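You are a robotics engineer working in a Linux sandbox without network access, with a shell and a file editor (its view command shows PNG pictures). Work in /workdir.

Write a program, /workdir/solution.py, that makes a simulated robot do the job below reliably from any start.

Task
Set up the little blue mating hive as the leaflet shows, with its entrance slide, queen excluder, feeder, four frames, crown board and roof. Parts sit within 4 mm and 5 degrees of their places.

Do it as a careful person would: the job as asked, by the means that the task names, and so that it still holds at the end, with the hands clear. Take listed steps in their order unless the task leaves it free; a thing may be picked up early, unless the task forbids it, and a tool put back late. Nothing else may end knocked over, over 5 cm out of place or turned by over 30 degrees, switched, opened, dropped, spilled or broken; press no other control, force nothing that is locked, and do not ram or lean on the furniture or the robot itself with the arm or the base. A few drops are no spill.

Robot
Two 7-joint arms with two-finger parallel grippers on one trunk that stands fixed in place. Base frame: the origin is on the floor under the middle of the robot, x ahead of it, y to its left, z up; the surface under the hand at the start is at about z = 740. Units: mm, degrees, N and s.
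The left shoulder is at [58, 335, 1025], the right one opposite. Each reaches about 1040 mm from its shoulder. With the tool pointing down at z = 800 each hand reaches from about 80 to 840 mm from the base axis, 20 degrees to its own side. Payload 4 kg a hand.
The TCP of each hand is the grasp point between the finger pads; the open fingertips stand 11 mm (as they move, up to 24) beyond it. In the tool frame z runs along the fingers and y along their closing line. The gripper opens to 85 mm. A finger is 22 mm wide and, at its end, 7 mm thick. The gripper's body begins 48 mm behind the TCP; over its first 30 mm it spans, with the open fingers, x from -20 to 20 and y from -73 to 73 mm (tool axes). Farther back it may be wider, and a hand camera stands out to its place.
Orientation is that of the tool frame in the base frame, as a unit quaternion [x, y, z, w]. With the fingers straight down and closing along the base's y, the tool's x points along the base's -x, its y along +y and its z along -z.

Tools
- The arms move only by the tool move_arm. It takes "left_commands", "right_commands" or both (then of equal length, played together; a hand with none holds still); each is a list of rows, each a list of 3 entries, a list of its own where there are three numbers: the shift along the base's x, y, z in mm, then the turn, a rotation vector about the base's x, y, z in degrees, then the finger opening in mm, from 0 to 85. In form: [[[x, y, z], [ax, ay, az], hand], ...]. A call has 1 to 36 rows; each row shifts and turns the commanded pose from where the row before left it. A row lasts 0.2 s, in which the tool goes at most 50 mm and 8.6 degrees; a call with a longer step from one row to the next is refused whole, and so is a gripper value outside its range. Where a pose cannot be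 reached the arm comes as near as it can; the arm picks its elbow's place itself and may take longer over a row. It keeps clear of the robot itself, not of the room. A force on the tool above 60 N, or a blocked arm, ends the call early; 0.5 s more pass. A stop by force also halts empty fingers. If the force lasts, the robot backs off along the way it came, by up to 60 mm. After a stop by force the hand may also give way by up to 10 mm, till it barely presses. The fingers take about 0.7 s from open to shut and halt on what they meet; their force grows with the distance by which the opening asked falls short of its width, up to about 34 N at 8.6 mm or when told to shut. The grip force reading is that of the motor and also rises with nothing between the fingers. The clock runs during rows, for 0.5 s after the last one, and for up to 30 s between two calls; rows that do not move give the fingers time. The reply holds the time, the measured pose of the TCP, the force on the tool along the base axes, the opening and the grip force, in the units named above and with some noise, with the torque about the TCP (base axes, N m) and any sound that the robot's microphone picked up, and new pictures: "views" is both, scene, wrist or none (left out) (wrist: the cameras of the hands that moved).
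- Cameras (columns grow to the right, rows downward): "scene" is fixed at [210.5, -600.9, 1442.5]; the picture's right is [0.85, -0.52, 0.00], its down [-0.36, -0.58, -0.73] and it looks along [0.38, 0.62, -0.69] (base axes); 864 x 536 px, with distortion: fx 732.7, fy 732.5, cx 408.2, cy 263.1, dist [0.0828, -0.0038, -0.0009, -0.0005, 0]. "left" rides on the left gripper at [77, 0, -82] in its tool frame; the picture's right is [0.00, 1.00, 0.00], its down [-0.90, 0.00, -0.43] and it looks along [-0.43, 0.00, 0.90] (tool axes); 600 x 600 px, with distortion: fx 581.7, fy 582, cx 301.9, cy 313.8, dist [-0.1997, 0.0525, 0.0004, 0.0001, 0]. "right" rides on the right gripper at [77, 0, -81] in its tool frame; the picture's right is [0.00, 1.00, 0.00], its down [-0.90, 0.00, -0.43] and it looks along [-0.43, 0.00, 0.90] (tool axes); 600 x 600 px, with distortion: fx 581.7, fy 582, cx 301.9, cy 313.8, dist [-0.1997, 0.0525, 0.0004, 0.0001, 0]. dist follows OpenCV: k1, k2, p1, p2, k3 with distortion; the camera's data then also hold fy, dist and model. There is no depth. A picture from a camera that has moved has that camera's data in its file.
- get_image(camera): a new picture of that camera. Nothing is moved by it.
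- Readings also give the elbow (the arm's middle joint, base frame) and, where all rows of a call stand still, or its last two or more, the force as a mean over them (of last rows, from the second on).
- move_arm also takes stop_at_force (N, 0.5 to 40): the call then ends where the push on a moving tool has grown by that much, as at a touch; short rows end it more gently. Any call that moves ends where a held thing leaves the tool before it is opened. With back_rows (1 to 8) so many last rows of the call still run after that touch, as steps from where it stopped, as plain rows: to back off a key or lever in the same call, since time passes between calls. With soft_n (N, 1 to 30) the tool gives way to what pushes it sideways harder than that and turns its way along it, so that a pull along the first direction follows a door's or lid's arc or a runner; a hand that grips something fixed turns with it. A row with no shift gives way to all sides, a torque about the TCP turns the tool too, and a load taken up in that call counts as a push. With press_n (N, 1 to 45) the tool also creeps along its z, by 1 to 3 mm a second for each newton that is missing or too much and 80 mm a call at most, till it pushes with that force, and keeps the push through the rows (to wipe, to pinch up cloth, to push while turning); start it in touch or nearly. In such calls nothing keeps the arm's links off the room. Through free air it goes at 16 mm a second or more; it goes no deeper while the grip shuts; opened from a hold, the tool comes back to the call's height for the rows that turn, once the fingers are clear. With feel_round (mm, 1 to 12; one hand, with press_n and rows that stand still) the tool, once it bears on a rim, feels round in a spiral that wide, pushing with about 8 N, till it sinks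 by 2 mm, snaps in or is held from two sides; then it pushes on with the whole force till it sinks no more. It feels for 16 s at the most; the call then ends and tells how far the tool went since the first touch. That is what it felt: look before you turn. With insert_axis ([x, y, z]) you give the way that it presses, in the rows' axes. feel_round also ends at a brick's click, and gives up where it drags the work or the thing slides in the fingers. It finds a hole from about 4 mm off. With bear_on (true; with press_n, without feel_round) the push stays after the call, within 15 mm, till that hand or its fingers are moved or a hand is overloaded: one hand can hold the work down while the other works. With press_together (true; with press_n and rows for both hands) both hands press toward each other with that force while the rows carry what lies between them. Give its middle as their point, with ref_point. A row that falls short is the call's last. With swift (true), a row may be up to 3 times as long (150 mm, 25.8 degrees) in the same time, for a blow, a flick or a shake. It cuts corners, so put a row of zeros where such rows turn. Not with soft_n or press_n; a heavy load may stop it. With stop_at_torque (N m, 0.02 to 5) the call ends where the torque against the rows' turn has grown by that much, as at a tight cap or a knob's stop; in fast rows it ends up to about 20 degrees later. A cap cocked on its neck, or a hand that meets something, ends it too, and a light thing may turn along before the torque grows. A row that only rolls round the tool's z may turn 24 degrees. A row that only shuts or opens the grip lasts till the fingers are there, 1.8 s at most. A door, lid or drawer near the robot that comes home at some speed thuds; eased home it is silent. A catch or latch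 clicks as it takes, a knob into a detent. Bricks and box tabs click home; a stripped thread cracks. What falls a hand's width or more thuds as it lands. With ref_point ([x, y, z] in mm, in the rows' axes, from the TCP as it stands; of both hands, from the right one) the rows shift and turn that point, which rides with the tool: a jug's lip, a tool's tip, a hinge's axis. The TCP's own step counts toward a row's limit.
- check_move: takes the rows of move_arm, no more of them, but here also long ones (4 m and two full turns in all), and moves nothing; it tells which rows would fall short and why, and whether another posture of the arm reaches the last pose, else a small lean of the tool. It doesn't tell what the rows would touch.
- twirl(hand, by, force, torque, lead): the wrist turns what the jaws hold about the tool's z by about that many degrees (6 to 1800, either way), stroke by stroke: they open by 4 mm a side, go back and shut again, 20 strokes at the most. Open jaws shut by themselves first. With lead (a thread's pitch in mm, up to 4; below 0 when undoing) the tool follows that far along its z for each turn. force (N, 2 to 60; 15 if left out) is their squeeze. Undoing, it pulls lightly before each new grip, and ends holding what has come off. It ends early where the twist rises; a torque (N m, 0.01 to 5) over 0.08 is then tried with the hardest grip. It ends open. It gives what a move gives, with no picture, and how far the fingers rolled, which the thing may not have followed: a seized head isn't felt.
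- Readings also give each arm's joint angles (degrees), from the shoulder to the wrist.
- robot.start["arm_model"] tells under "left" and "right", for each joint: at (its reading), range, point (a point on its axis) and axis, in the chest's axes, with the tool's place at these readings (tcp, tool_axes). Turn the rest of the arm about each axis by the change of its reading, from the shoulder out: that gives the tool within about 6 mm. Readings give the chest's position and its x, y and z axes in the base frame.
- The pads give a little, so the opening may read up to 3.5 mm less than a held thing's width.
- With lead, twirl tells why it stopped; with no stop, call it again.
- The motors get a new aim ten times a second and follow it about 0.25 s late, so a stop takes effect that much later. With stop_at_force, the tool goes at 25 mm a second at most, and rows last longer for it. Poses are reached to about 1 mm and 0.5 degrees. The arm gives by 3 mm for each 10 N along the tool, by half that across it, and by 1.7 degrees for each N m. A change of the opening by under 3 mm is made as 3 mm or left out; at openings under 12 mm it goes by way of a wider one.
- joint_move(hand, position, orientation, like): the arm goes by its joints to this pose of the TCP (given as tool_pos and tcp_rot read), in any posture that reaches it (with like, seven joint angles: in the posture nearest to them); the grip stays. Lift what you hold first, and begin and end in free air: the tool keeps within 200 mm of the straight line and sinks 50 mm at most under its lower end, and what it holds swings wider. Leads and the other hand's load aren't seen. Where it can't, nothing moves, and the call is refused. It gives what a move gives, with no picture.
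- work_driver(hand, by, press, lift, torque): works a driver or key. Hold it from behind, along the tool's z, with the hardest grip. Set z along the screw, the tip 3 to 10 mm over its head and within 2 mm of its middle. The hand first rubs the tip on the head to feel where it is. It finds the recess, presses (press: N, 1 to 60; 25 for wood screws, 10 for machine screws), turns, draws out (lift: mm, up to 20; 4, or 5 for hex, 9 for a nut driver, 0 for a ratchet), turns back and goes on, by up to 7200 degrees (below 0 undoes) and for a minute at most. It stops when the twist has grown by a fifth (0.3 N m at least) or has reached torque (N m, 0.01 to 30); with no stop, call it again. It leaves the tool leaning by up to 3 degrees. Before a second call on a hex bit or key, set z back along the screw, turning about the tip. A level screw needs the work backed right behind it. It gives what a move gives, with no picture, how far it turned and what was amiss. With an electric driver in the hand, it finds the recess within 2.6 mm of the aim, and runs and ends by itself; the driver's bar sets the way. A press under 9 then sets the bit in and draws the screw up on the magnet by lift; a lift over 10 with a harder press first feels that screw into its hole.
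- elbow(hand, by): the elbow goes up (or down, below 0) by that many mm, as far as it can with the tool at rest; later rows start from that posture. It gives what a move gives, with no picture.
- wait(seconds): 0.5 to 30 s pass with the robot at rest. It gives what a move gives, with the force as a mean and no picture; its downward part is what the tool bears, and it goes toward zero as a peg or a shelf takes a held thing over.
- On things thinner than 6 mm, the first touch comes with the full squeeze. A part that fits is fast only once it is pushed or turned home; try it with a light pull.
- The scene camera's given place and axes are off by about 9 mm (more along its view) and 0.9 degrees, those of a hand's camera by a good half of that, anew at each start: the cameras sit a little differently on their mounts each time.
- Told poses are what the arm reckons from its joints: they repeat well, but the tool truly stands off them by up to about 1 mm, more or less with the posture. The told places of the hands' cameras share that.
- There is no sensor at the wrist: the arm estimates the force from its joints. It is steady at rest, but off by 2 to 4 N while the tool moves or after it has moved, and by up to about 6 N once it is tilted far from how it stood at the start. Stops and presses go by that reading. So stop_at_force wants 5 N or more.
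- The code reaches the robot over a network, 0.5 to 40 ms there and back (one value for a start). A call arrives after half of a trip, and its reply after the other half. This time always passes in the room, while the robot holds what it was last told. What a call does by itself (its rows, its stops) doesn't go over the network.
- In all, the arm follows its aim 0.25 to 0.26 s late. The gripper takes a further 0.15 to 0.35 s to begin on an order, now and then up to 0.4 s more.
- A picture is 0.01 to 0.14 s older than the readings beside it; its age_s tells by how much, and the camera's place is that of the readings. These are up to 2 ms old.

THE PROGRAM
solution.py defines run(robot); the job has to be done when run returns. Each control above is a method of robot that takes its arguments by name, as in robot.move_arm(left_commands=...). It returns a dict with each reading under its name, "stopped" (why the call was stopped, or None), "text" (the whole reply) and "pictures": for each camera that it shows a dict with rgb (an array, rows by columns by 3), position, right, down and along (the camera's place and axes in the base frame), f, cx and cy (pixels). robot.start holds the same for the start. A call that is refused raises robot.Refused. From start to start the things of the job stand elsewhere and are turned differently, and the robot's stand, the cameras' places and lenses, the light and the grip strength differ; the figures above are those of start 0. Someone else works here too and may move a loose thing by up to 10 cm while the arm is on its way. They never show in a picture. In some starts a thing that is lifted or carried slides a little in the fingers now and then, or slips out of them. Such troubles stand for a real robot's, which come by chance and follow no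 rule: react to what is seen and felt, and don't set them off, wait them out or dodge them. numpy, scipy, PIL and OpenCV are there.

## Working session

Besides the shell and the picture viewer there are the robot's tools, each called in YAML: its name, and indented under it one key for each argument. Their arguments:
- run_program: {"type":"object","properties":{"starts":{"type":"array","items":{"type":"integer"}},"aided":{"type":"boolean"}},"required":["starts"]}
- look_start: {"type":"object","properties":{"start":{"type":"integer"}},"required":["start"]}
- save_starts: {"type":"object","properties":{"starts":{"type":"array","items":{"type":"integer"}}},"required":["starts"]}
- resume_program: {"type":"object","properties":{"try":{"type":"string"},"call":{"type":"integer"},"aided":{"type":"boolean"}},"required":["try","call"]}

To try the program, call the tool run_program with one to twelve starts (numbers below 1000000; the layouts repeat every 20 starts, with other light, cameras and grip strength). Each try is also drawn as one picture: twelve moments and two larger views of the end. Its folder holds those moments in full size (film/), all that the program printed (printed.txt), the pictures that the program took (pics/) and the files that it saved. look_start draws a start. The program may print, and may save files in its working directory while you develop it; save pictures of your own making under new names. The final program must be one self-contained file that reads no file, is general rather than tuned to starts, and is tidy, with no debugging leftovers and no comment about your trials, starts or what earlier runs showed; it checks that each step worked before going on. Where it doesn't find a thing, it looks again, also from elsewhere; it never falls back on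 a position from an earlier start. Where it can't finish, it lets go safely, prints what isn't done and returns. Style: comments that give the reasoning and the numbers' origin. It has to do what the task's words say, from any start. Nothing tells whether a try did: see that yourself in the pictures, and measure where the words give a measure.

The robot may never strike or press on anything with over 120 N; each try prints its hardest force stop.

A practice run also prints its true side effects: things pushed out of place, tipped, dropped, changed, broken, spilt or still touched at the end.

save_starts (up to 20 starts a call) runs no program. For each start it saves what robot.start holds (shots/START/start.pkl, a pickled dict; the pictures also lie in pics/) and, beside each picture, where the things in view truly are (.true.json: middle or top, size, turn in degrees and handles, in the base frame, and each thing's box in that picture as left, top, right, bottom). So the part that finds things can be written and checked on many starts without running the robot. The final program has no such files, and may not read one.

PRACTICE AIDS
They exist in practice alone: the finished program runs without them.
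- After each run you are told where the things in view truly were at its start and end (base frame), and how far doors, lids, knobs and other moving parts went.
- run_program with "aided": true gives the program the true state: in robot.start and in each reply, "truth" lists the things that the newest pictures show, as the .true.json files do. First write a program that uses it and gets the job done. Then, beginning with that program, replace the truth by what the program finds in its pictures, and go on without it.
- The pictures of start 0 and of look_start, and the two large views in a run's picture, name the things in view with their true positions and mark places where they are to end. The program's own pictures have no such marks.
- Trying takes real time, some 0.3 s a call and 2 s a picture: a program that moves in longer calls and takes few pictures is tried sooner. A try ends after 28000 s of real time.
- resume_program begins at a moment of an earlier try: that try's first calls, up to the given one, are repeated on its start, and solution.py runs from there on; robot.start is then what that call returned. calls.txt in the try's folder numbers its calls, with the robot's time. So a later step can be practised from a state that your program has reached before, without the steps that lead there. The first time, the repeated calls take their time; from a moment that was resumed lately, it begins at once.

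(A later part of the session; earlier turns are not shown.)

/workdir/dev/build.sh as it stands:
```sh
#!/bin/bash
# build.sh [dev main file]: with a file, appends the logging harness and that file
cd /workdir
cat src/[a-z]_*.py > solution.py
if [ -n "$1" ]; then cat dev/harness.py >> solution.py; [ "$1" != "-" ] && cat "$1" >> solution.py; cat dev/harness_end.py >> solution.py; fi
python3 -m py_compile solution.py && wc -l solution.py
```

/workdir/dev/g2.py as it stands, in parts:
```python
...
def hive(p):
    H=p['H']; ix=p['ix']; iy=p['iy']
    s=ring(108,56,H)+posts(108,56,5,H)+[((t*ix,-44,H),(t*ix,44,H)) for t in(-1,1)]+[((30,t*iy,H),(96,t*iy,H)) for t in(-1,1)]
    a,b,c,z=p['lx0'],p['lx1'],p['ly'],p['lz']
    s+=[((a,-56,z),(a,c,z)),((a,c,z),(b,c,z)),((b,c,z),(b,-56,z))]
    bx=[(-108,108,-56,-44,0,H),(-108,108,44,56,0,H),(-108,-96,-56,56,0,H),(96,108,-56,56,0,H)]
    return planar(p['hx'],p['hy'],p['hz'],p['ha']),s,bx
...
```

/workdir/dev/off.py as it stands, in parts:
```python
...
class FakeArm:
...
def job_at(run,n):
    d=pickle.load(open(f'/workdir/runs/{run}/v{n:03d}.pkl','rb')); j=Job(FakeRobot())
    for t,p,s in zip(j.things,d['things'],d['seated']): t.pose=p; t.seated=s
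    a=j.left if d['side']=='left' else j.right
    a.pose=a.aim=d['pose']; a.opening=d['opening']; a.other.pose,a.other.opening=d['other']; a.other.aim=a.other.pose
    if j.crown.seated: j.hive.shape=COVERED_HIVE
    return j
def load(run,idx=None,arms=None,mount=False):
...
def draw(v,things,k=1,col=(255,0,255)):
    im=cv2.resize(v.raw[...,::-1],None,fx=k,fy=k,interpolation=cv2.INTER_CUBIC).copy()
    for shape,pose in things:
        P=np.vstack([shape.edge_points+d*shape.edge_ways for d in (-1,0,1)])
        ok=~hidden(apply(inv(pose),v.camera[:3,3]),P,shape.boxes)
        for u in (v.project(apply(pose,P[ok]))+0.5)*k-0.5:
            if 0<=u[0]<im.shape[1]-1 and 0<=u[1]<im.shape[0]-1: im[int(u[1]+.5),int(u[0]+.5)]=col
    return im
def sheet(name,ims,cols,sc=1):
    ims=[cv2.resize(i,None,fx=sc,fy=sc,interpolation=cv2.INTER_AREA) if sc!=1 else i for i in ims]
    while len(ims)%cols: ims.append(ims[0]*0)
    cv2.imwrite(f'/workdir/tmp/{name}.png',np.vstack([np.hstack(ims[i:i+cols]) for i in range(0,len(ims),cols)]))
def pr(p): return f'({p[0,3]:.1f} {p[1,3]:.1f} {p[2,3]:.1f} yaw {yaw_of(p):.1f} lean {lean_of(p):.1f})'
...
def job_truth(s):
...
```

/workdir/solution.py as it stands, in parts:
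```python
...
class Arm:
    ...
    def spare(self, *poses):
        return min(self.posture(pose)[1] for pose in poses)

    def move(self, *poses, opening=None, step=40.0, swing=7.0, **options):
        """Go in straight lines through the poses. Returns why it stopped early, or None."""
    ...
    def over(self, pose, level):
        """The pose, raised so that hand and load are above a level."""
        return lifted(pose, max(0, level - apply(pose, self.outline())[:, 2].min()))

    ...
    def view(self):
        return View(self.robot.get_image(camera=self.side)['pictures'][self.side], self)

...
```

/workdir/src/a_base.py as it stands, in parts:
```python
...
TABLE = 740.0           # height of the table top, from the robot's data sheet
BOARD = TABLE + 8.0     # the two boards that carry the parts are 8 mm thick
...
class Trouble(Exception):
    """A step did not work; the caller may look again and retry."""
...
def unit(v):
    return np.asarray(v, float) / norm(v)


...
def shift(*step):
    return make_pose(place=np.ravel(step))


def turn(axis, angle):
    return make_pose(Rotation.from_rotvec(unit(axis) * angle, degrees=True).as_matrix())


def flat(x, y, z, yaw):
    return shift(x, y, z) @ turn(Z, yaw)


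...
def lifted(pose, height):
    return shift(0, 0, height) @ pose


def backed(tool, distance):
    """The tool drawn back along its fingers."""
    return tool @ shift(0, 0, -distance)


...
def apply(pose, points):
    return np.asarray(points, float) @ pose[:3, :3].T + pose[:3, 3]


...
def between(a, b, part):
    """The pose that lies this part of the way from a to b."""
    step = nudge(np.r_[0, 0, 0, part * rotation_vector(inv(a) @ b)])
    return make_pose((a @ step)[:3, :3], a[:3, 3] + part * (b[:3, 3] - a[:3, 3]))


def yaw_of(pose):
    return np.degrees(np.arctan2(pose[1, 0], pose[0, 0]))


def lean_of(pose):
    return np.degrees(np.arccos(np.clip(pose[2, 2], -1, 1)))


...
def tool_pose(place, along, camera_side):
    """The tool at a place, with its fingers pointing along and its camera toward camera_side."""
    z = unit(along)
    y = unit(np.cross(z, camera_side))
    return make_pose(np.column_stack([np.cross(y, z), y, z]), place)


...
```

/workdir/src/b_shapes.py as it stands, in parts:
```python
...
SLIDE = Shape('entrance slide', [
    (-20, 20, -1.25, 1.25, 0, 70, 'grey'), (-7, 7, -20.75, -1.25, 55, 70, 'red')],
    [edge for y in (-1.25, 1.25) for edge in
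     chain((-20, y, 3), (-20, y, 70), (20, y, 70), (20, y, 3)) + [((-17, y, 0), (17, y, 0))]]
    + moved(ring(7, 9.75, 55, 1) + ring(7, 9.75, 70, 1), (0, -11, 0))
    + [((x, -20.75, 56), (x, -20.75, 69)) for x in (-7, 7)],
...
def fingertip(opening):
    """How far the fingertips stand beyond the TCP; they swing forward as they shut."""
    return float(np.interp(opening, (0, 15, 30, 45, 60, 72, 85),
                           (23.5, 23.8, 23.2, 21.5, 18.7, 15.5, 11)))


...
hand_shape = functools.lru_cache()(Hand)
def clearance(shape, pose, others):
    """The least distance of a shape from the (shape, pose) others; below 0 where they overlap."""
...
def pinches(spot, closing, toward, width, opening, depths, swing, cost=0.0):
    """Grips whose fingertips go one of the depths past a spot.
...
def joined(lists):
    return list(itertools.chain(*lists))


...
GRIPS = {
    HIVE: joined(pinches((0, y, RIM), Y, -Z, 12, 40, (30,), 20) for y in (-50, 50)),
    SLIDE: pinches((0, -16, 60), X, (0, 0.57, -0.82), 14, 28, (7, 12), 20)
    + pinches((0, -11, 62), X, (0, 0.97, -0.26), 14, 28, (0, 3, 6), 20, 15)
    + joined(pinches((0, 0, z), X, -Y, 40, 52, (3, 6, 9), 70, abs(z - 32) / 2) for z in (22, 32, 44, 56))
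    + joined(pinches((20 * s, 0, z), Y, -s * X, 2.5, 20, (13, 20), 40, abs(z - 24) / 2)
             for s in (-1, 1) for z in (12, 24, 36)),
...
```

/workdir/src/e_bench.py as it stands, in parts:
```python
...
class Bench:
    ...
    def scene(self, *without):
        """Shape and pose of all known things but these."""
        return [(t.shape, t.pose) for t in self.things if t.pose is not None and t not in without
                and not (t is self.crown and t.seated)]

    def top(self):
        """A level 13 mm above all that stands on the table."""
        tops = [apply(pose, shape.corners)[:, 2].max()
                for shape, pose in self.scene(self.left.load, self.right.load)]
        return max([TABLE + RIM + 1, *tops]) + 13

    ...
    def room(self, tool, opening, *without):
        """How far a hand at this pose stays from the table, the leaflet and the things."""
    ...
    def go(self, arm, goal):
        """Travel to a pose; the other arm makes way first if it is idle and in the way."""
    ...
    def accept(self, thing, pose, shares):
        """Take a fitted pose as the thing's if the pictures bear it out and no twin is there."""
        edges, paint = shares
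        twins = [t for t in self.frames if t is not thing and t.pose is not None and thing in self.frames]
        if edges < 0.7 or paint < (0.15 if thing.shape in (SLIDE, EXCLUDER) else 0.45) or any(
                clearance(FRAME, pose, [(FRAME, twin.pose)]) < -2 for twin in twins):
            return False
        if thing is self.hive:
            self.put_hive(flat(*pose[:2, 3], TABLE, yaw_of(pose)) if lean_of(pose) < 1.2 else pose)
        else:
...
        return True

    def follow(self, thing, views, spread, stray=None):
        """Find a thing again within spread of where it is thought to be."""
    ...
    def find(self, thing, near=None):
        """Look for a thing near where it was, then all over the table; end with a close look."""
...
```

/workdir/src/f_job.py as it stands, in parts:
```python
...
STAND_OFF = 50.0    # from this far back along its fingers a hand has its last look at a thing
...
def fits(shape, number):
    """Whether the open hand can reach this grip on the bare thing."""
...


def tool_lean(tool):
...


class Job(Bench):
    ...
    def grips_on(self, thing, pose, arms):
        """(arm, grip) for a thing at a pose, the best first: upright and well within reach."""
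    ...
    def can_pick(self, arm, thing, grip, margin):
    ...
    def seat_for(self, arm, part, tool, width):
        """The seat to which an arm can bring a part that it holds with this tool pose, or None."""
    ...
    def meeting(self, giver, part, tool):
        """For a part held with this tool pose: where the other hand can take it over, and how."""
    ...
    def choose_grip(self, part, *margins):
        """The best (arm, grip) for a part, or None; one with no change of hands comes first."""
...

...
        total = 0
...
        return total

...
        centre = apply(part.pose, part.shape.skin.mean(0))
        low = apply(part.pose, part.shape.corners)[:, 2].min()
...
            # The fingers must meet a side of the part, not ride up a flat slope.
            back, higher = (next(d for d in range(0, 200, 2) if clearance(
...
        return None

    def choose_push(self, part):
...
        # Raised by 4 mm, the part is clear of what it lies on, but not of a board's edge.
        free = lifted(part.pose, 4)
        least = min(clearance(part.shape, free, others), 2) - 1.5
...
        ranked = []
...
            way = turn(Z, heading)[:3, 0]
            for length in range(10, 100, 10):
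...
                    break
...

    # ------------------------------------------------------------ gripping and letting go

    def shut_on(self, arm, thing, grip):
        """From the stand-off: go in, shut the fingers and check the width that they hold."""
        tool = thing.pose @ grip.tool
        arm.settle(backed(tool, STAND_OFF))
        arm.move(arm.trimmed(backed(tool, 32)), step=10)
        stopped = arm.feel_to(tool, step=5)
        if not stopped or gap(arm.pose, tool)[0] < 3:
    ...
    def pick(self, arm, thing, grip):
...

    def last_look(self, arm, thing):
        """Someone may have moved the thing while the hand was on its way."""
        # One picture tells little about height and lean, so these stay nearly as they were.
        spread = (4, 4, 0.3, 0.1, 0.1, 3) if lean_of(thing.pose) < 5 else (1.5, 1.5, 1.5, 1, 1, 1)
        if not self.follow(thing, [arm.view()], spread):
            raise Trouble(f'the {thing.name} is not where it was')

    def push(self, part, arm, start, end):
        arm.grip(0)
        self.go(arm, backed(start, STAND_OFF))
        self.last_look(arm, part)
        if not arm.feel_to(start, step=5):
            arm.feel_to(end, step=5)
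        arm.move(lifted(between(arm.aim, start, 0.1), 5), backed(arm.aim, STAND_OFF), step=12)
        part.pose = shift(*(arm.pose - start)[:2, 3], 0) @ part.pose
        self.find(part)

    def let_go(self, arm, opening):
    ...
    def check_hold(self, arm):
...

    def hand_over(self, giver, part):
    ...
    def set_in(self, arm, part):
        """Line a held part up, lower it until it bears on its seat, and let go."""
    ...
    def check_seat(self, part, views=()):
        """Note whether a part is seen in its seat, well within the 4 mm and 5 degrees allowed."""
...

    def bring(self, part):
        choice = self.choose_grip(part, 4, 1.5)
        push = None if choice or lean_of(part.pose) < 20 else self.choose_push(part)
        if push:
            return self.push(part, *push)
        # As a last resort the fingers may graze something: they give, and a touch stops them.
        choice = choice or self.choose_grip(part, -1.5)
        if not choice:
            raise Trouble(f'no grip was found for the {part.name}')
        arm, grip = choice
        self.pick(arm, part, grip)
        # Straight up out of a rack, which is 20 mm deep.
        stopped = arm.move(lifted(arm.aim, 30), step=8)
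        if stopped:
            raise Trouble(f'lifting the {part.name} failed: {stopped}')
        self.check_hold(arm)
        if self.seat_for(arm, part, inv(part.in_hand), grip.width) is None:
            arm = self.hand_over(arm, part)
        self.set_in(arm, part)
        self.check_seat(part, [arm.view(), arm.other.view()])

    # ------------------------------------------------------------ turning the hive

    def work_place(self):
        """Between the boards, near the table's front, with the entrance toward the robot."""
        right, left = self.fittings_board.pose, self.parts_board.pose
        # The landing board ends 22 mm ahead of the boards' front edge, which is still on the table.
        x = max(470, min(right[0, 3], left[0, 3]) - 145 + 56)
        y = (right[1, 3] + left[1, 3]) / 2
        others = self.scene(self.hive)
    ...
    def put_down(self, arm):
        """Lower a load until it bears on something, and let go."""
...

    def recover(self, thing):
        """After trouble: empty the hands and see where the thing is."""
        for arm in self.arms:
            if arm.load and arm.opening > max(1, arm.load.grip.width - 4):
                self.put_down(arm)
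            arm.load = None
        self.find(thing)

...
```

```bash
cd /workdir && python3 - <<'E'
s=open('src/f_job.py').read()
a=s.index("    def choose_push"); b=s.index("    # ------------------------------------------------------------ gripping and letting go")
s=s[:a]+'''    def crowding(self, part, point):
        """By how much the other things reach into the cone that a hand needs over a point."""
        total = 0
        for shape, pose in self.scene(part):
            x, y, height = (apply(pose, shape.wire) - (*point[:2], BOARD)).T
            needed = np.interp(height, (5, 45, 80), (48, 62, 75))
            total += (needed - np.hypot(x, y))[height > 5].max(initial=0)
        return total

    def pusher(self, part, way, length):
        """An arm and the poses from and to which its shut fingers push a part, or None."""
        hand, itself = hand_shape(0), [(part.shape, part.pose)]
        centre = apply(part.pose, part.shape.skin.mean(0))
        low = apply(part.pose, part.shape.corners)[:, 2].min()
        for lean, height, roll in itertools.product((0, 20, -20), (3, 11), (90, -90, 0, 180)):
            tool = turn(np.cross(way, Z), lean) @ tool_pose((0, 0, 0), -Z, way) @ turn(Z, roll)
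            tips = apply(tool, hand.corners)
            tool[:3, 3] = (*(centre - fingertip(0) * tool[:3, 2])[:2], low + height - tips[:, 2].min())
            # The fingers must meet a side of the part, not ride up a flat slope.
            back, higher = (next(d for d in range(0, 200, 2) if clearance(
                hand, shift(up * Z - d * way) @ tool, itself) > 1) for up in (0, 4))
            start, end = shift(-(back + 4) * way) @ tool, shift((length - back) * way) @ tool
            poses = [backed(start, STAND_OFF), backed(start, 20), backed(end, 20),
                     *(between(start, end, t) for t in np.linspace(0, 1, 5))]
            if back and back - higher <= 4 and all(self.room(pose, 0, part) > 2 for pose in poses):
                for arm in self.arms[::1 if centre[1] > 0 else -1]:
                    if arm.spare(*poses, arm.over(start, self.top())) > 5:
                        return arm, start, end
        return None

    def choose_push(self, part):
        """The push that brings a part most into the open, or None."""
        centre, others = apply(part.pose, part.shape.middle), self.scene(part)
        # Raised by 4 mm, the part is clear of what it lies on, but not of a board's edge.
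        free = lifted(part.pose, 4)
        least = min(clearance(part.shape, free, others), 2) - 1.5
        front = min(centre[0], self.fittings_board.pose[0, 3] - 125)    # not toward the table's edge
        ranked = []
        for heading in range(0, 360, 15):
            way = turn(Z, heading)[:3, 0]
            for length in range(10, 100, 10):
                end = centre + length * way
                if end[0] < front or clearance(part.shape, shift(length * way) @ free, others) < least:
                    break
                ranked.append((self.crowding(part, end) + length / 12, way, length))
        now = self.crowding(part, centre)
        pushes = (self.pusher(part, way, length)
                  for cost, way, length in sorted(ranked, key=lambda r: r[0]) if cost < now)
        return next(filter(None, pushes), None)

'''+s[b:]
open('src/f_job.py','w').write(s)
s=open('src/e_bench.py').read()
s=s.replace('''        else:
            thing.pose = pose
        return True
''','''        else:
            thing.pose = pose if thing in self.parts else flat(*pose[:2, 3], TABLE, yaw_of(pose))
        return True
''')
open('src/e_bench.py','w').write(s)
E
cd dev; cat > t13.py <<'E'
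from off import *
import sys
for s in map(int,sys.argv[1:]):
  j=job_truth(s); j.hive.pose=j.work_place(); p=j.slide
  for k in range(4):
    rel=inv(j.fittings_board.pose)@p.pose
    t=time.time(); c=j.choose_grip(p,4,1.5)
    print(s,'rel',apply(rel,SLIDE.middle),round(yaw_of(rel)),c and (c[0].side,c[1].width,c[1].tool[:3,3],round(tool_lean(p.pose@c[1].tool))),f'{time.time()-t:.0f}s',flush=True)
    if c: break
    t=time.time(); r=j.choose_push(p)
    if not r: print('  no push'); break
    w=(r[2]-r[1])[:3,3]; print('  push',r[0].side,w,round(tool_lean(r[1])),r[1][:3,0].round(1),f'{time.time()-t:.0f}s'); p.pose=shift(w-4*unit(w))@p.pose
E
python3 t13.py 0 9 > ../tmp/o1.txt & python3 t13.py 11 12 > ../tmp/o2.txt; wait; cat ../tmp/o1.txt ../tmp/o2.txt
```

```text
0 rel [ 73.8 -34.6  12. ] 72 None 6s
  push right [-3.6 13.5  0. ] 0 [-1.  -0.3  0. ] 11s
0 rel [ 64.1 -36.8  12. ] 72 None 5s
  push right [ 0. 74.  0.] 0 [1. 0. 0.] 6s
0 rel [ -5.9 -34.4  12. ] 72 None 35s
  push left [-74.   0.   0.] 20 [-0.9  0.  -0.3] 1s
0 rel [  -8.3 -104.4   12. ] 72 ('right', 40, array([ 0. , 12.9, 34.3]), 10) 1s
9 rel [ 22.4 -34.4  12. ] 156 None 4s
  push right [-6.2 23.2  0. ] 0 [1.  0.3 0. ] 32s
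9 rel [  3.  -39.2  12. ] 156 None 4s
  no push
11 rel [-10. -13.  12.] 52 None 21s
  no push
12 rel [109.2 -99.6  12. ] 141 None 2s
  push right [  0. -44.   0.] 0 [ 1. -0.  0.] 1s
12 rel [149.1 -96.8  12. ] 141 ('right', 40, array([ 0. , 11.3, 38.5]), 10) 1s
```

```bash
cd /workdir/dev; cat > t14.py <<'E'
from off import *
import sys
for s in map(int,sys.argv[1:]):
    j=job_truth(s); j.hive.pose=j.work_place(); p=j.slide
    ch=list(j.grips_on(p,p.pose,j.arms)); R=[]
    for arm,g in ch:
        tool=p.pose@g.tool
        r=[j.room(backed(tool,b),g.opening,p) for b in (0,6,20,50)]+[j.room(tool,round(g.width),p)]
        R.append((min(r),arm,g,r))
    print(s,len(ch))
    for m,arm,g,r in sorted(R,key=lambda r:-r[0])[:10]:
        p.grip=g; ok=j.can_pick(arm,p,g,1.5)
        print('  ',arm.side,g.width,apply(g.tool,(0,0,fingertip(g.width))),g.tool[:3,2].round(2).tolist(),g.tool[:3,0].round(1),round(tool_lean(p.pose@g.tool)),np.array(r),ok,ok and j.meeting(arm,p,g.tool) is not None)
E
python3 t14.py 9 > ../tmp/o1.txt & python3 t14.py 11 > ../tmp/o2.txt; wait; cat ../tmp/o1.txt ../tmp/o2.txt
```

```text
9 226
   right 40 [ 0.  -8.5 52.9] [0.0, -0.94, -0.34] [-0.  -0.3  0.9] 0 [-1.4 -1.6  0.3  8.9 -1.4] False False
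   right 40 [ 0.  -2.8 55. ] [0.0, -0.94, -0.34] [-0.  -0.3  0.9] 0 [-1.6  0.3  0.3  8.9 -1.6] False False
   right 40 [ 0.  -8.5 52.9] [0.0, -0.94, -0.34] [ 0.   0.3 -0.9] 0 [-1.4 -1.6  0.3  8.9 -1.4] False False
   right 40 [ 0.  -2.8 55. ] [0.0, -0.94, -0.34] [ 0.   0.3 -0.9] 0 [-1.6  0.3  0.3  8.9 -1.6] False False
   right 40 [ 0.  -5.6 53.9] [0.0, -0.94, -0.34] [-0.  -0.3  0.9] 0 [-2.2  0.3  0.3  8.9 -2.2] False False
   right 40 [ 0.  -5.6 53.9] [0.0, -0.94, -0.34] [ 0.   0.3 -0.9] 0 [-2.2  0.3  0.3  8.9 -2.2] False False
   right 40 [ 0.  -7.8 39.5] [0.0, -0.87, -0.5] [ 0.   0.5 -0.9] 10 [-2.3 -2.3 -1.4  2.4 -2.3] False False
   right 40 [ 0.  -5.2 41. ] [0.0, -0.87, -0.5] [ 0.   0.5 -0.9] 10 [-2.3 -2.3 -0.9  4.7 -2.3] False False
   right 40 [ 0.  -7.8 27.5] [0.0, -0.87, -0.5] [ 0.   0.5 -0.9] 10 [-1.8 -2.6 -1.4  4.5 -1.4] False False
   right 40 [ 0.  -2.6 30.5] [0.0, -0.87, -0.5] [ 0.   0.5 -0.9] 10 [-2.6 -2.2 -1.4  5.6 -1.4] False False
11 378
   right 40 [ 0.  -1.5 53.4] [0.0, -0.5, -0.87] [-0.  -0.9  0.5] 40 [10.9 12.1 14.4 27.  10.9] True False
   right 40 [ 0.  -3.  50.8] [0.0, -0.5, -0.87] [-0.  -0.9  0.5] 40 [ 7.9 12.1 13.  26.8  7.9] True False
   right 40 [ 0.  -4.5 48.2] [0.0, -0.5, -0.87] [-0.  -0.9  0.5] 40 [ 4.9 10.9 12.2 26.8  4.9] True False
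   right 40 [ 0.  -5.8 49.1] [0.0, -0.64, -0.77] [-0.  -0.8  0.6] 30 [ 2.   2.   2.  20.3  2. ] True False
   right 40 [ 0.  -5.8 49.1] [0.0, -0.64, -0.77] [ 0.   0.8 -0.6] 30 [ 2.   2.   2.  20.3  2. ] True False
   right 40 [ 0.  -3.9 51.4] [0.0, -0.64, -0.77] [-0.  -0.8  0.6] 30 [ 2.   2.   2.3 20.3  2. ] True False
   right 40 [ 0.  -3.9 51.4] [0.0, -0.64, -0.77] [ 0.   0.8 -0.6] 30 [ 2.   2.   2.3 20.3  2. ] True False
   right 40 [ 0.  -1.9 53.7] [0.0, -0.64, -0.77] [-0.  -0.8  0.6] 30 [ 2.   2.   3.8 20.4  2. ] True False
   right 40 [ 0.  -1.9 53.7] [0.0, -0.64, -0.77] [ 0.   0.8 -0.6] 30 [ 2.   2.   3.8 20.4  2. ] True False
   right 40 [ 0.  -1.5 41.4] [0.0, -0.5, -0.87] [-0.  -0.9  0.5] 40 [ 0.5  6.1  6.1 22.5  0.5] False False
```

```bash
cd /workdir/dev; cat > t14.py <<'E'
from off import *
import sys
for s in map(int,sys.argv[1:]):
    j=job_truth(s); j.hive.pose=j.work_place(); part=j.slide
    print(s,j.crowding(part,apply(part.pose,SLIDE.middle)), pr(part.pose))
    hand, itself = hand_shape(0), [(part.shape, part.pose)]
    centre = apply(part.pose, part.shape.skin.mean(0)); low = apply(part.pose, part.shape.corners)[:, 2].min()
    for heading in (150,180,210):
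      way=turn(Z,heading)[:3,0]; length=40; R=[]
      for lean, height, roll in itertools.product((0, 20,35, -20), (3, 11), (90, -90, 0, 180)):
            tool = turn(np.cross(way, Z), lean) @ tool_pose((0, 0, 0), -Z, way) @ turn(Z, roll)
            tips = apply(tool, hand.corners)
            tool[:3, 3] = (*(centre - fingertip(0) * tool[:3, 2])[:2], low + height - tips[:, 2].min())
            back, higher = (next(d for d in range(0, 200, 2) if clearance(hand, shift(up * Z - d * way) @ tool, itself) > 1) for up in (0, 4))
            start, end = shift(-(back + 4) * way) @ tool, shift((length - back) * way) @ tool
            poses = [backed(start, STAND_OFF), backed(start, 20), backed(end, 20), *(between(start, end, t) for t in np.linspace(0, 1, 5))]
            r=min(j.room(p,0,part) for p in poses)
            R.append((round(r,1),heading,lean,height,roll,back,higher,[round(a.spare(*poses)) for a in j.arms]))
      for r in sorted(R,reverse=True)[:4]: print('  ',*r)
E
python3 t14.py 9 > ../tmp/o1.txt & python3 t14.py 11 > ../tmp/o2.txt; wait; cat ../tmp/o1.txt ../tmp/o2.txt
```

```text
9 96.29960402704502 (479.7 -380.8 749.2 yaw 67.0 lean 70.0)
   -6.1 150 -20 11 90 48 46 [-18, -2]
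   -6.1 150 -20 11 -90 48 46 [-18, -3]
   -6.5 150 0 11 180 46 44 [-18, 25]
   -6.5 150 0 11 90 44 42 [-18, 25]
   -2.5 180 -20 11 -90 52 50 [-18, -8]
   -4.7 180 -20 11 90 52 50 [-18, -8]
   -6.5 180 0 11 180 46 46 [-18, 25]
   -6.5 180 0 11 90 48 48 [-18, 25]
   -6.0 210 -20 11 90 52 50 [-18, -4]
   -6.0 210 -20 11 -90 52 50 [-18, 6]
   -6.5 210 0 11 90 46 46 [-18, 25]
   -6.5 210 0 11 -90 46 46 [-18, 25]
11 125.14052897179815 (504.3 -226.5 749.2 yaw -38.0 lean 70.0)
   -6.5 150 0 11 180 34 34 [-18, 20]
   -6.5 150 0 11 90 32 30 [-18, 20]
   -6.5 150 0 11 0 34 34 [-18, 20]
   -6.5 150 0 11 -90 32 30 [-18, 20]
   -6.1 180 -20 11 90 34 28 [11, -8]
   -6.1 180 -20 11 -90 34 28 [26, -8]
   -6.5 180 0 11 180 40 32 [-18, 20]
   -6.5 180 0 11 90 36 28 [-18, 20]
   -4.0 210 -20 11 90 32 20 [-2, -4]
   -4.0 210 -20 11 -90 32 20 [1, -4]
   -6.5 210 0 11 180 34 22 [-18, 20]
   -6.5 210 0 11 90 32 20 [-18, 20]
```

```bash
cd /workdir/dev; cat > t15.py <<'E'
from off import *
import sys
def side(op,rolls,zs): return joined(pinches((0,0,z),turn(Z,r)[:3,0],-turn(Z,r)[:3,1],40,op,(7,10) if r else (3,6,9),70,abs(z-32)/2) for z in zs for r in rolls)
V={'A':side(52,(0,),(22,32,44,56)),'B':side(47,(0,),(22,32,44,56)),'C':side(47,(0,),(14,64)),'D':side(47,(-10,10),(36,46,56,64))}
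seed=int(sys.argv[1]); rnd=np.random.default_rng(seed); n=0
todo=[0,9] if seed==0 else [11,12]
while n<32:
    s=todo.pop(0) if todo else None
    j=job_truth(s if s is not None else int(rnd.choice([0,3,4,5,9,14]))); j.hive.pose=j.work_place(); p=j.slide
    if s is None:
        p.pose=j.fittings_board.pose@shift(rnd.uniform(-20,130),rnd.uniform(-125,-5),12)@turn(Z,rnd.uniform(0,360))@turn(X,70)@shift(-SLIDE.middle)
        if clearance(SLIDE,lifted(p.pose,3),j.scene(p))<1: continue
    n+=1; out=''
    for k,G in V.items():
        GRIPS[SLIDE]=G; fits.cache_clear()
        ok=any(j.can_pick(a,p,g,1.5) for a,g in j.grips_on(p,p.pose,j.arms))
        if ok: out=k; break
    rel=inv(j.fittings_board.pose)@p.pose
    print(out or '-',s,apply(rel,SLIDE.middle)[:2],round(yaw_of(rel)),flush=True)
E
timeout 550 python3 t15.py 0 > ../tmp/o1.txt & timeout 550 python3 t15.py 1 > ../tmp/o2.txt; wait; cat ../tmp/o1.txt ../tmp/o2.txt | cut -c1 | sort | uniq -c;  cat ../tmp/o1.txt ../tmp/o2.txt | grep -v '^A None'
```

```text
      8 -
     51 A
      1 B
      3 C
      1 D
- 0 [ 73.8 -34.6] 72
D 9 [ 22.4 -34.4] 156
- None [ 61.5 -12.8] -66
- None [  6.3 -21.4] -165
- None [53.3 -7.8] -81
- None [  9.1 -61.9] -172
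A 11 [-10. -13.] 52
C 12 [109.2 -99.6] 141
B None [  62.4 -121.7] -89
- None [ 82.5 -30.5] 69
C None [ 16.5 -94.2] 26
C None [ 55.9 -30.8] 106
- None [  51.6 -109.7] 80
- None [ 23.1 -31.1] 90
```

```bash
cd /workdir && python3 - <<'E'
s=open('src/b_shapes.py').read()
s=s.replace('''    + joined(pinches((0, 0, z), X, -Y, 40, 52, (3, 6, 9), 70, abs(z - 32) / 2) for z in (22, 32, 44, 56))
''','''    + joined(pinches((0, 0, z), X, -Y, 40, 50, (3, 6, 9), 60, abs(z - 32) / 2)
             for z in (14, 22, 32, 44, 54, 64))
    + joined(pinches((0, 0, z), (1, skew, 0), (skew, -1, 0), 40, 48, (7, 10), 40, 15 + z / 4)
             for z in (36, 46, 58) for skew in (-0.17, 0.17))
''')
open('src/b_shapes.py','w').write(s)
s=open('src/f_job.py').read()
a=s.index("    def bring(self, part):"); b=s.index("    # ------------------------------------------------------------ turning the hive")
s=s[:a]+'''    def loosen(self, part):
        """Bring a part into the open, by any grip or else by a push. False if neither is possible."""
        for arm, grip in self.grips_on(part, part.pose, self.arms):
            if self.can_pick(arm, part, grip, 1.5):
                self.take(arm, part, grip)
                self.set_aside(arm)
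                break
        else:
            push = self.choose_push(part) if lean_of(part.pose) > 20 else None
            if not push:
                return False
            self.push(part, *push)
        self.find(part)
        return True

    def bring(self, part):
        choice = self.choose_grip(part, 4, 1.5)
        if not choice and self.loosen(part):
            return
        # As a last resort the fingers may graze something: they give, and a touch stops them.
        choice = choice or self.choose_grip(part, -2)
        if not choice:
            raise Trouble(f'no grip was found for the {part.name}')
        arm, grip = choice
        self.take(arm, part, grip)
        if self.seat_for(arm, part, inv(part.in_hand), grip.width) is None:
            arm = self.hand_over(arm, part)
        self.set_in(arm, part)
        self.check_seat(part, [arm.view(), arm.other.view()])

'''+s[b:]
s=s.replace('''    def last_look(self''','''    def take(self, arm, part, grip):
        self.pick(arm, part, grip)
        # Straight up out of a rack, which is 20 mm deep.
        stopped = arm.move(lifted(arm.aim, 30), step=8)
        if stopped:
            raise Trouble(f'lifting the {part.name} failed: {stopped}')
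        self.check_hold(arm)

    def last_look(self''')
s=s.replace('''        part.pose = shift(*(arm.pose - start)[:2, 3], 0) @ part.pose
        self.find(part)
''','''        part.pose = shift(*(end - start)[:2, 3], 0) @ part.pose
''')
s=s.replace('''    def recover(self, thing):''','''    def set_aside(self, arm):
        """Put a part down on the freest spot of either board, turned as suits the arm."""
        part, ranked = arm.load, []
        centre = apply(part.pose, part.shape.middle)
        low = apply(part.pose, part.shape.corners)[:, 2].min()
        for board, x, y in itertools.product(
                (self.fittings_board, self.parts_board), range(-100, 101, 25), range(-100, 101, 25)):
            place = apply(board.pose, (x, y, 8 + 12 + centre[2] - low))
            cost = self.crowding(part, place) + norm(place[:2] - centre[:2]) / 30
            ranked += [(cost + abs(yaw) / 30, flat(*place, yaw) @ shift(-centre) @ part.pose)
                       for yaw in range(-90, 91, 30)]
        for _, pose in sorted(ranked, key=lambda r: r[0]):
            tool = pose @ inv(part.in_hand)
            if (arm.spare(tool, arm.over(tool, self.top())) > 15 and self.room(tool, part.grip.opening, part) > 10
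                    and clearance(part.shape, pose, self.scene(part)) > 10):
                self.go(arm, tool)
                break
        self.put_down(arm)

    def recover(self, thing):''')
s=s.replace('''            if arm.load and arm.opening > max(1, arm.load.grip.width - 4):
                self.put_down(arm)
''','''            if arm.load and arm.opening > max(1, arm.load.grip.width - 4):
                self.put_down(arm) if arm.load is self.hive else self.set_aside(arm)
''')
open('src/f_job.py','w').write(s)
E
dev/build.sh -
```

```text
1660 solution.py
```

run_program:
  starts: [3]

```text
start 3: the program ran to its end; ended at 855 s after 282 calls; force stops 0; side effects: none; picture: runs/011_start3/film.png
truly, at the start (base frame, mm): mating hive middle [526.0, 26.0, 801.0], turned 162.0 degrees; entrance slide middle [446.0, -264.0, 752.0], turned 32.0 degrees; queen excluder middle [546.0, -380.0, 796.0], turned -94.0 degrees; fondant feeder middle [396.0, -172.0, 796.0], turned 73.0 degrees; foundation frame middle [561.0, -169.0, 792.0], turned -94.0 degrees; foundation frame middle [557.0, -219.0, 792.0], turned -94.0 degrees; foundation frame middle [554.0, -269.0, 792.0], turned -94.0 degrees; foundation frame middle [551.0, -319.0, 792.0], turned -94.0 degrees; crown board middle [412.0, 330.0, 759.0], turned -83.0 degrees; hive roof middle [568.0, 348.0, 781.0], turned -83.0 degrees; mating hive parts board middle [496.0, 340.0, 744.0], turned -83.0 degrees; mating hive fittings board middle [489.0, -269.0, 758.0], turned -94.0 degrees; mating hive leaflet middle [835.0, -33.0, 873.0], turned -81.0 degrees
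truly, at the end (base frame, mm): mating hive middle [461.0, 16.0, 801.0], turned -90.0 degrees; entrance slide middle [385.0, -247.0, 752.0], turned 178.0 degrees; queen excluder middle [546.0, -380.0, 796.0], turned -94.0 degrees; fondant feeder middle [396.0, -172.0, 796.0], turned 73.0 degrees; foundation frame middle [561.0, -169.0, 792.0], turned -94.0 degrees; foundation frame middle [557.0, -219.0, 792.0], turned -94.0 degrees; foundation frame middle [554.0, -269.0, 792.0], turned -94.0 degrees; foundation frame middle [551.0, -319.0, 792.0], turned -94.0 degrees; crown board middle [412.0, 330.0, 759.0], turned -83.0 degrees; hive roof middle [568.0, 348.0, 781.0], turned -83.0 degrees; mating hive parts board middle [496.0, 340.0, 744.0], turned -83.0 degrees; mating hive fittings board middle [489.0, -269.0, 758.0], turned -94.0 degrees
t [  0.  -20.3  76.2] z[0.0, 0.26, -0.97] 0.2cpu
[226 673s] choose_grip entrance slide left grip[259] w40 at [ 0.  12.3 36.5] z[0.0, -0.94, -0.34] lean 1 1.6cpu
[230 689s]     no  entrance slide (381.2 -283.3 749.9 y175.5 l71.1) 0.94/0.00 moved [ 0.4  0.9 -0.8] [ 1.6 -0.2 -0.3] v78 last_look
Trying again: the entrance slide is not where it was
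[237 707s]     OK  entrance slide (382.9 -281.2 747.2 y177.5 l69.3) 0.81/0.73 moved [-1.1 -2.4  0.3] [-0.2  0.5  3.9] v81 find
[243 726s]     OK  entrance slide (382.0 -282.4 748.7 y175.9 l69.7) 0.92/0.60 moved [ 0.9  1.8 -0.6] [ 0.3 -0.4 -3.8] v84 confirm
[243 726s] meeting (630.2 96.8 860.9 y-13.7 l45.5) grip[0] w14 at [  0.  -20.3  76.2] z[0.0, 0.26, -0.97] 0.2cpu
[243 726s] choose_grip entrance slide left grip[259] w40 at [ 0.  12.3 36.5] z[0.0, -0.94, -0.34] lean 1 1.6cpu
[247 742s]     no  entrance slide (381.2 -283.5 750.1 y175.7 l70.8) 0.94/0.00 moved [ 0.6  1.8 -0.6] [ 1.2 -0.3  0.4] v85 last_look
Trying again: the entrance slide is not where it was
[254 760s]     OK  entrance slide (383.1 -281.1 746.3 y176.8 l69.7) 0.80/0.67 moved [-1.  -2.7  0.5] [0.  0.2 2.2] v88 find
[260 779s]     OK  entrance slide (381.7 -282.3 749.2 y175.7 l69.7) 0.91/0.60 moved [ 1.4  3.1 -0.2] [ 0.1 -0.3 -2.4] v91 confirm
[260 779s] meeting (630.2 96.8 860.9 y-13.7 l45.5) grip[0] w14 at [  0.  -20.3  76.2] z[0.0, 0.26, -0.97] 0.2cpu
[260 779s] choose_grip entrance slide left grip[259] w40 at [ 0.  12.3 36.5] z[0.0, -0.94, -0.34] lean 1 1.5cpu
[264 794s]     no  entrance slide (381.0 -283.3 749.9 y175.8 l71.2) 0.94/0.00 moved [ 0.6  1.1 -0.7] [ 1.5 -0.2  0.9] v92 last_look
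Trying again: the entrance slide is not where it was
[271 814s]     OK  entrance slide (382.8 -281.8 748.9 y177.0 l70.8) 0.87/0.73 moved [-1.1 -0.5  0.4] [1.1 0.5 2.6] v95 find
[277 832s]     OK  entrance slide (380.9 -282.6 750.6 y175.4 l69.1) 0.80/0.56 moved [ 1.9  1.8 -0.3] [-1.7 -0.5 -3.5] v98 confirm
[277 832s] meeting (630.2 96.8 860.9 y-13.7 l45.5) grip[0] w14 at [  0.  -20.3  76.2] z[0.0, 0.26, -0.97] 0.2cpu
[277 832s] choose_grip entrance slide left grip[259] w40 at [ 0.  12.3 36.5] z[0.0, -0.94, -0.34] lean 2 1.5cpu
[281 848s]     no  entrance slide (381.3 -283.9 750.3 y175.3 l70.8) 0.94/0.00 moved [-0.4  0.2 -1.3] [ 1.8 -0.2  0.4] v99 last_look
Trying again: the entrance slide is not where it was
Stopped: the entrance slide could not be put in its place. Not in place: entrance slide, queen excluder, feeder, frame, frame, frame, frame, crown board, roof
```

```bash
cd /workdir; sed -n 18,50p runs/011_start3/printed.txt | cut -c1-190; grep -n "take\|hand_over\|set_aside\|let_go" runs/011_start3/moves.txt | cut -c1-200 | head -30
```

```text
[37 129s]     no  roof (567.4 378.2 746.8 y94.8 l0.1) 0.40/0.59  v15 spot
[37 129s]     no  roof (554.5 369.7 747.9 y86.1 l0.0) 0.21/0.18  v15 spot
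[37 129s]     no  roof (561.4 448.1 747.4 y94.8 l0.1) 0.26/0.00  v15 spot
[37 129s]     no  roof (559.2 475.0 747.6 y94.7 l0.1) 0.21/0.00  v15 spot
[37 129s]     no  roof (531.1 465.7 748.0 y94.9 l0.0) 0.15/0.04  v15 spot
[43 150s]     OK  roof (569.4 346.8 746.7 y95.1 l0.5) 0.77/0.94  v18 spot
[49 177s]     no  roof (568.7 349.6 747.4 y95.1 l1.1) 0.64/0.96 moved [2.9 0.5 0.7] [-0.8 -0.3 -0. ] v21 confirm
[57 196s]     OK  roof (573.3 345.8 746.4 y95.0 l1.1) 0.81/0.96 moved [-1.3 -3.7 -0.3] [-1.1  0.2 -0. ] v24 find
[63 214s]     OK  roof (568.3 348.8 747.9 y95.2 l0.2) 0.79/0.94 moved [3.4 4.7 1.5] [0.8 0.4 0.1] v27 confirm
[63 214s]     OK  crown board (411.0 334.0 749.0 y94.7 l0.3) 0.74/1.00  v27 spot
[63 214s]     OK  parts board (511.3 344.0 740.0 y-85.0 l0.4) 0.78/0.96  v27 spot
[63 214s] carrying right grip[15] w12 at [  0.   50.  105.7] z[0.0, 0.0, -1.0] to (470.0 19.3 740.0 y-90.0 l0.0) at 760.0 n24 0.3cpu
[65 237s]     OK  hive (523.0 15.6 740.0 y160.3 l0.0) 0.88/0.95 moved [-0.1  0.3 -0. ] [ 0.  -0.   0.6] v28 last_look
[73 247s] shut_on hive opening 12.0 F[-2.6  1.3 -2.9] 0.0cpu
[86 276s]     no  hive (471.1 13.8 740.3 y-91.8 l1.7) 0.67/0.69 moved [ 4.7 -0.5  0.3] [-0.7 -1.6 -1.5] v31 confirm
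[92 294s]     OK  hive (473.6 17.6 739.8 y-92.1 l0.4) 0.76/0.67 moved [ 0.9  1.9 -0.2] [ 0.4  0.1 -1.8] v34 find
[100 315s]     no  hive (473.4 15.1 739.5 y-92.5 l1.1) 0.68/0.72 moved [ 2.6 -0.1 -0.5] [ 0.1 -1.1 -0.4] v37 confirm
[106 334s]     OK  hive (473.2 17.0 740.5 y-92.1 l0.2) 0.78/0.65 moved [ 0.7 -0.4  0.5] [ 0.   0.2 -0.1] v40 find
[112 353s]     OK  hive (472.3 13.8 741.4 y-92.1 l0.3) 0.74/0.65 moved [ 3.2 -0.8  1.4] [-0.2 -0.3  0. ] v43 confirm
[112 353s] meeting (631.6 95.4 866.9 y-13.7 l50.5) grip[0] w14 at [  0.  -20.3  76.2] z[0.0, 0.26, -0.97] 0.3cpu
[112 353s] choose_grip entrance slide left grip[248] w40 at [ 0.  18.8 35.3] z[0.0, -0.98, -0.17] lean 11 2.6cpu
[115 366s]     OK  entrance slide (426.7 -235.1 751.1 y29.9 l69.9) 0.88/0.92 moved [-1.3  2.1  3.7] [ 0.6 -1.3 -0.6] v44 last_look
[123 375s] shut_on entrance slide opening 40.3 F[-1.4 -0.4  3.1] 0.0cpu
[124 376s] meeting (631.6 95.4 866.9 y-13.7 l50.5) grip[0] w14 at [  0.  -20.3  76.2] z[0.0, 0.26, -0.97] 0.2cpu
[132 393s]     OK  entrance slide (627.9 96.1 864.8 y-13.4 l50.7) 0.72/0.74 moved [-3.8 -1.4 -1.3] [ 0.7  1.3 -1.6] v46 hand_over
[140 404s] shut_on entrance slide opening 16.4 F[-0.6 -1.9 -2.4] 0.0cpu
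[140 404s] let_go entrance slide over seat 112.8 F [-0.4 -0.6  0.5]
[148 424s]     OK  hive (471.3 18.1 740.7 y-91.5 l0.8) 0.73/0.51 moved [-4.2 -1.2  0.7] [-0.5  0.6  0.6] v48 see_hive
[148 424s]     OK  entrance slide (405.1 62.0 866.2 y-91.1 l0.6) 0.77/0.90 moved [-1.8  2.3  1.7] [0.3 0.6 0.8] v48 measure
[153 433s]     OK  hive (471.2 18.3 740.1 y-91.4 l1.3) 0.73/0.48 moved [-0.2 -0.1  0.1] [-0.9  1.   0.1] v50 see_hive
[153 433s]     no  entrance slide (405.1 64.9 862.0 y-92.3 l2.0) 0.69/0.86 moved [-0.4  1.7 -3.3] [ 1.8  0.6 -0.9] v50 measure
[153 433s]     no  entrance slide (406.8 64.9 860.5 y-85.7 l1.6) 0.66/0.86 moved [-0.5  3.3 -4.8] [1.5 0.2 5.7] v50 measure
Trying again: the entrance slide was not seen in the hand
2:2 t6.7 right [ 408.6 -210.7 1115.6] aim-pose [0.1 0.  0. ] 0.0deg F[-1.2 -0.1 -1.3] open 85.3 jaw 85.0 ['take_viewpoint', 'go', 'travel']  
3:3 t7.4 right [ 408.7 -210.7 1115.6] aim-pose [0. 0. 0.] 0.0deg F[-1.2 -0.2 -1.3] open 85.3 jaw 85.0 ['take_viewpoint', 'go', 'travel']  
4:4 t15.1 right [ 533.9  -17.1 1123. ] aim-pose [-125.2 -193.6   -7.4] 147.4deg F[-1.2 -0.6 -3.3] open 85.3 jaw 85.0 ['take_viewpoint', 'go', 'travel']  
5:6 t25.2 right [ 469.    51.  1045.2] aim-pose [-0.6  0.6  0.6] 0.3deg F[-1.2  0.6 -0.7] open 85.3 jaw 85.0 ['take_viewpoint', 'go', 'travel']  
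6:8 t29.4 right [520.5  15.1 929.2] aim-pose [-0.9  1.1 -0.6] 0.4deg F[-2.7  0.3 -3.7] open 85.3 jaw 85.0 ['take_viewpoint', 'go', 'travel']  
7:10 t33.6 right [535.2 -21.6 999.2] aim-pose [-0.1 -0.2  1.4] 0.2deg F[-1.3  0.  -3.4] open 85.3 jaw 85.0 ['take_viewpoint', 'go', 'travel']  
9:13 t44.4 left [ 531.4   80.3 1044.4] aim-pose [0.8 0.4 1.4] 0.4deg F[-0.1  0.7  0.1] open 85.3 jaw 85.0 ['take_viewpoint', 'go', 'travel']  
10:15 t48.6 left [513.8  21.7 926.7] aim-pose [ 1.3 -0.9  1.9] 0.1deg F[-1.6 -0.3 -1.1] open 85.3 jaw 85.0 ['take_viewpoint', 'go', 'travel']  
11:17 t52.8 left [483.9  -5.6 998.2] aim-pose [ 0.3 -0.5  2.4] 0.2deg F[ 0.3  0.6 -0.2] open 85.3 jaw 85.0 ['take_viewpoint', 'go', 'travel']  
13:20 t65.0 right [ 509.5 -288.8 1119.8] aim-pose [0.  1.8 1.3] 0.3deg F[-3.2 -0.6 -3.2] open 85.3 jaw 85.0 ['take_viewpoint', 'go', 'travel']  
14:22 t73.5 right [ 463.8 -200.2 1054.8] aim-pose [-0.   1.9  1.4] 0.3deg F[-0.3 -1.1 -1.4] open 85.3 jaw 85.0 ['take_viewpoint', 'go', 'travel']  
15:24 t78.0 right [ 454.5 -271.5 1062.3] aim-pose [0.9 1.5 0.8] 0.2deg F[-1.7  0.3 -3.6] open 85.3 jaw 85.0 ['take_viewpoint', 'go', 'travel']  
16:26 t81.8 right [ 484.5 -337.4 1054.5] aim-pose [0.3 1.4 1.7] 0.3deg F[-2.5 -0.4 -2.5] open 85.3 jaw 85.0 ['take_viewpoint', 'go', 'travel']  
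17:28 t108.9 right [ 442.  -263.5  924.4] aim-pose [0.7 0.8 1.4] 0.1deg F[-1.2  0.2 -2.3] open 85.3 jaw 85.0 ['take_viewpoint', 'go', 'travel']  
18:30 t112.7 right [ 425.8 -210.   915.4] aim-pose [0.2 0.8 0.9] 0.4deg F[-1.4 -0.4 -2.9] open 85.3 jaw 85.0 ['take_viewpoint', 'go', 'travel']  
19:32 t119.3 right [ 446.4 -320.3  914.7] aim-pose [-1.1  1.7  1.6] 0.3deg F[-0.9  1.2 -2.9] open 85.3 jaw 85.0 ['take_viewpoint', 'go', 'travel']  
20:34 t125.5 left [ 455.7  319.5 1090.7] aim-pose [-0.4  0.9  2.4] 0.2deg F[-0.6  0.4 -0.9] open 85.3 jaw 85.0 ['take_viewpoint', 'go', 'travel']  
21:36 t129.2 left [ 475.   399.4 1081.1] aim-pose [-0.8  0.7  3.2] 0.3deg F[-0.7 -0.5  0. ] open 85.3 jaw 85.0 ['take_viewpoint', 'go', 'travel']  
22:38 t140.8 left [ 455.1  320.  1068. ] aim-pose [-0.1  0.4  3.1] 0.1deg F[ 0.5  0.7 -1.4] open 85.3 jaw 85.0 ['take_viewpoint', 'go', 'travel']  
23:40 t144.3 left [ 489.1  415.5 1053.8] aim-pose [-0.5 -0.4  3.1] 0.3deg F[ 0.   0.1 -0.5] open 85.3 jaw 85.0 ['take_viewpoint', 'go', 'travel']  
24:42 t150.3 left [ 484.3  225.8 1053.5] aim-pose [-0.1 -1.5  3.4] 0.2deg F[-2.2 -1.3  1.1] open 85.3 jaw 85.0 ['take_viewpoint', 'go', 'travel']  
25:44 t166.4 left [ 538.5  347.6 1084.4] aim-pose [-0.2 -2.1  3.6] 0.1deg F[-1.2 -0.1 -0.2] open 85.3 jaw 85.0 ['take_viewpoint', 'go', 'travel']  
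26:46 t170.2 left [ 542.5  473.2 1058.6] aim-pose [ 0.8 -2.3  3.7] 0.2deg F[-1.3 -1.1 -0.7] open 85.3 jaw 85.0 ['take_viewpoint', 'go', 'travel']  
27:48 t176.9 left [ 551.6  223.6 1059.2] aim-pose [-0.  -2.9  3.1] 0.3deg F[ 0.1 -0.3 -0.1] open 85.3 jaw 85.0 ['take_viewpoint', 'go', 'travel']  
28:50 t182.1 left [ 551.8  224.1 1059.2] aim-pose [-0.2 -3.4  3.1] 0.2deg F[ 0.  -0.2 -0.1] open 85.3 jaw 85.0 ['take_viewpoint', 'go', 'travel']  
29:51 t182.8 left [ 551.8  224.1 1059.2] aim-pose [-0.2 -3.4  3.1] 0.2deg F[ 0.1 -0.3  0. ] open 85.3 jaw 85.0 ['take_viewpoint', 'go', 'travel']  
30:52 t186.6 left [ 409.6  247.4 1071.6] aim-pose [142.  -26.7  -9.3] 89.0deg F[-0.4 -0.2 -2.1] open 85.3 jaw 85.0 ['take_viewpoint', 'go', 'travel']  
31:54 t190.2 left [ 461.   332.7 1057.2] aim-pose [ 0.9  0.2 -0.3] 0.3deg F[-0.7 -0.7  0.2] open 85.3 jaw 85.0 ['take_viewpoint', 'go', 'travel']  
32:56 t196.1 left [ 417.2  148.2 1057.4] aim-pose [ 0.9 -1.1 -0.5] 0.4deg F[-0.7 -1.3 -1.3] open 85.3 jaw 85.0 ['take_viewpoint', 'go', 'travel']  
33:58 t204.2 left [ 540.1  344.4 1087.4] aim-pose [1.4 0.2 0.3] 0.3deg F[ 0.2  0.7 -1.5] open 85.3 jaw 85.0 ['take_viewpoint', 'go', 'travel']  
```

```bash
cd /workdir; sed -n 1,17p runs/011_start3/printed.txt | cut -c1-170; cd dev; cat > sh.py <<'E'
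"""sh.py run n n n ... : show views with the believed things (from the next view's record)"""
from off import *
run=sys.argv[1]; ns=[int(a) for a in sys.argv[2:]]
vs,_=load(run,idx=ns,mount=True); ims=[]
for n in ns:
    v=vs[n]; d=pickle.load(open(f'/workdir/runs/{run}/v{n:03d}.pkl','rb')); v.arm=FakeArm('x'); v.arm.mount_error=d['mount']
    j=job_at(run,n); im=draw(v,[(t.shape,t.pose) for t in j.things if t.pose is not None and 'board' not in t.name[-6:] or t is j.crown and t.pose is not None])
    cv2.putText(im,f'{n} {d["side"]} {d["where"][-2]}',(5,20),0,0.6,(0,0,255),2); ims.append(im)
sheet('a',ims,min(3,len(ims)))
E
python3 sh.py 011_start3 1 2 3 46 47 48
```

```text
[5 15s]     OK  hive (526.0 21.0 736.4 y161.7 l0.5) 0.91/0.98  v0 spot
[11 34s]     OK  hive (521.7 16.3 739.2 y160.3 l0.0) 0.95/0.84 moved [ 2.6  5.8 -0.8] [-0.  -0.  -1.4] v3 g
[11 34s] calibrated right [ 3.4 -0.1 -2.8] [-0.9 -0.4  1.2] 4.8cpu
[18 53s]     OK  hive (523.0 16.0 739.7 y159.7 l0.0) 0.83/0.77 moved [-1.3 -0.1 -0.3] [ 0.   0.  -0.6] v6 g
[18 53s] calibrated left [ 7.4 -4.4  3.4] [-0.2 -1.5  2.3] 4.6cpu
[21 65s]     OK  fittings board (486.4 -265.3 738.6 y-95.0 l0.2) 0.93/0.99  v7 spot
[27 82s]     OK  frame (560.5 -170.8 750.1 y-95.2 l0.4) 0.72/0.93 moved [4.5 0.6 2.1] [-0.1 -0.3 -0.2] v10 survey
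[27 82s]     OK  frame (556.9 -221.4 749.8 y-95.4 l1.0) 0.74/0.97 moved [5.1 1.4 1.8] [ 0.2 -1.  -0.4] v10 survey
[27 82s]     OK  frame (552.6 -271.0 749.7 y-95.3 l1.1) 0.79/0.91 moved [4.9 1.4 1.7] [ 0.1 -1.1 -0.3] v10 survey
[27 82s]     OK  frame (547.8 -320.2 749.7 y-95.3 l0.9) 0.79/0.97 moved [4.3 0.9 1.7] [ 0.  -0.9 -0.3] v10 survey
[27 82s]     OK  queen excluder (542.6 -377.8 749.9 y-95.1 l1.6) 0.75/0.51 moved [2.2 0.8 1.9] [ 0.1  1.6 -0.2] v10 survey
[27 82s]     OK  feeder (397.0 -169.0 750.1 y71.4 l0.2) 0.85/0.70  v10 spot
[27 82s]     OK  entrance slide (425.9 -231.7 749.6 y32.9 l68.2) 0.74/0.46  v10 spot
[33 119s]     OK  entrance slide (426.4 -232.1 747.8 y31.3 l69.3) 0.91/0.88 moved [ 0.1 -1.9 -0.1] [ 1.1 -0.1 -4.2] v13 confirm
[37 129s]     no  roof (569.9 347.3 747.1 y94.9 l0.4) 0.61/0.98  v15 spot
[37 129s]     no  roof (429.3 351.9 747.4 y94.9 l0.1) 0.44/0.98  v15 spot
[37 129s]     no  roof (571.6 326.3 746.9 y94.7 l0.1) 0.35/0.80  v15 spot
```

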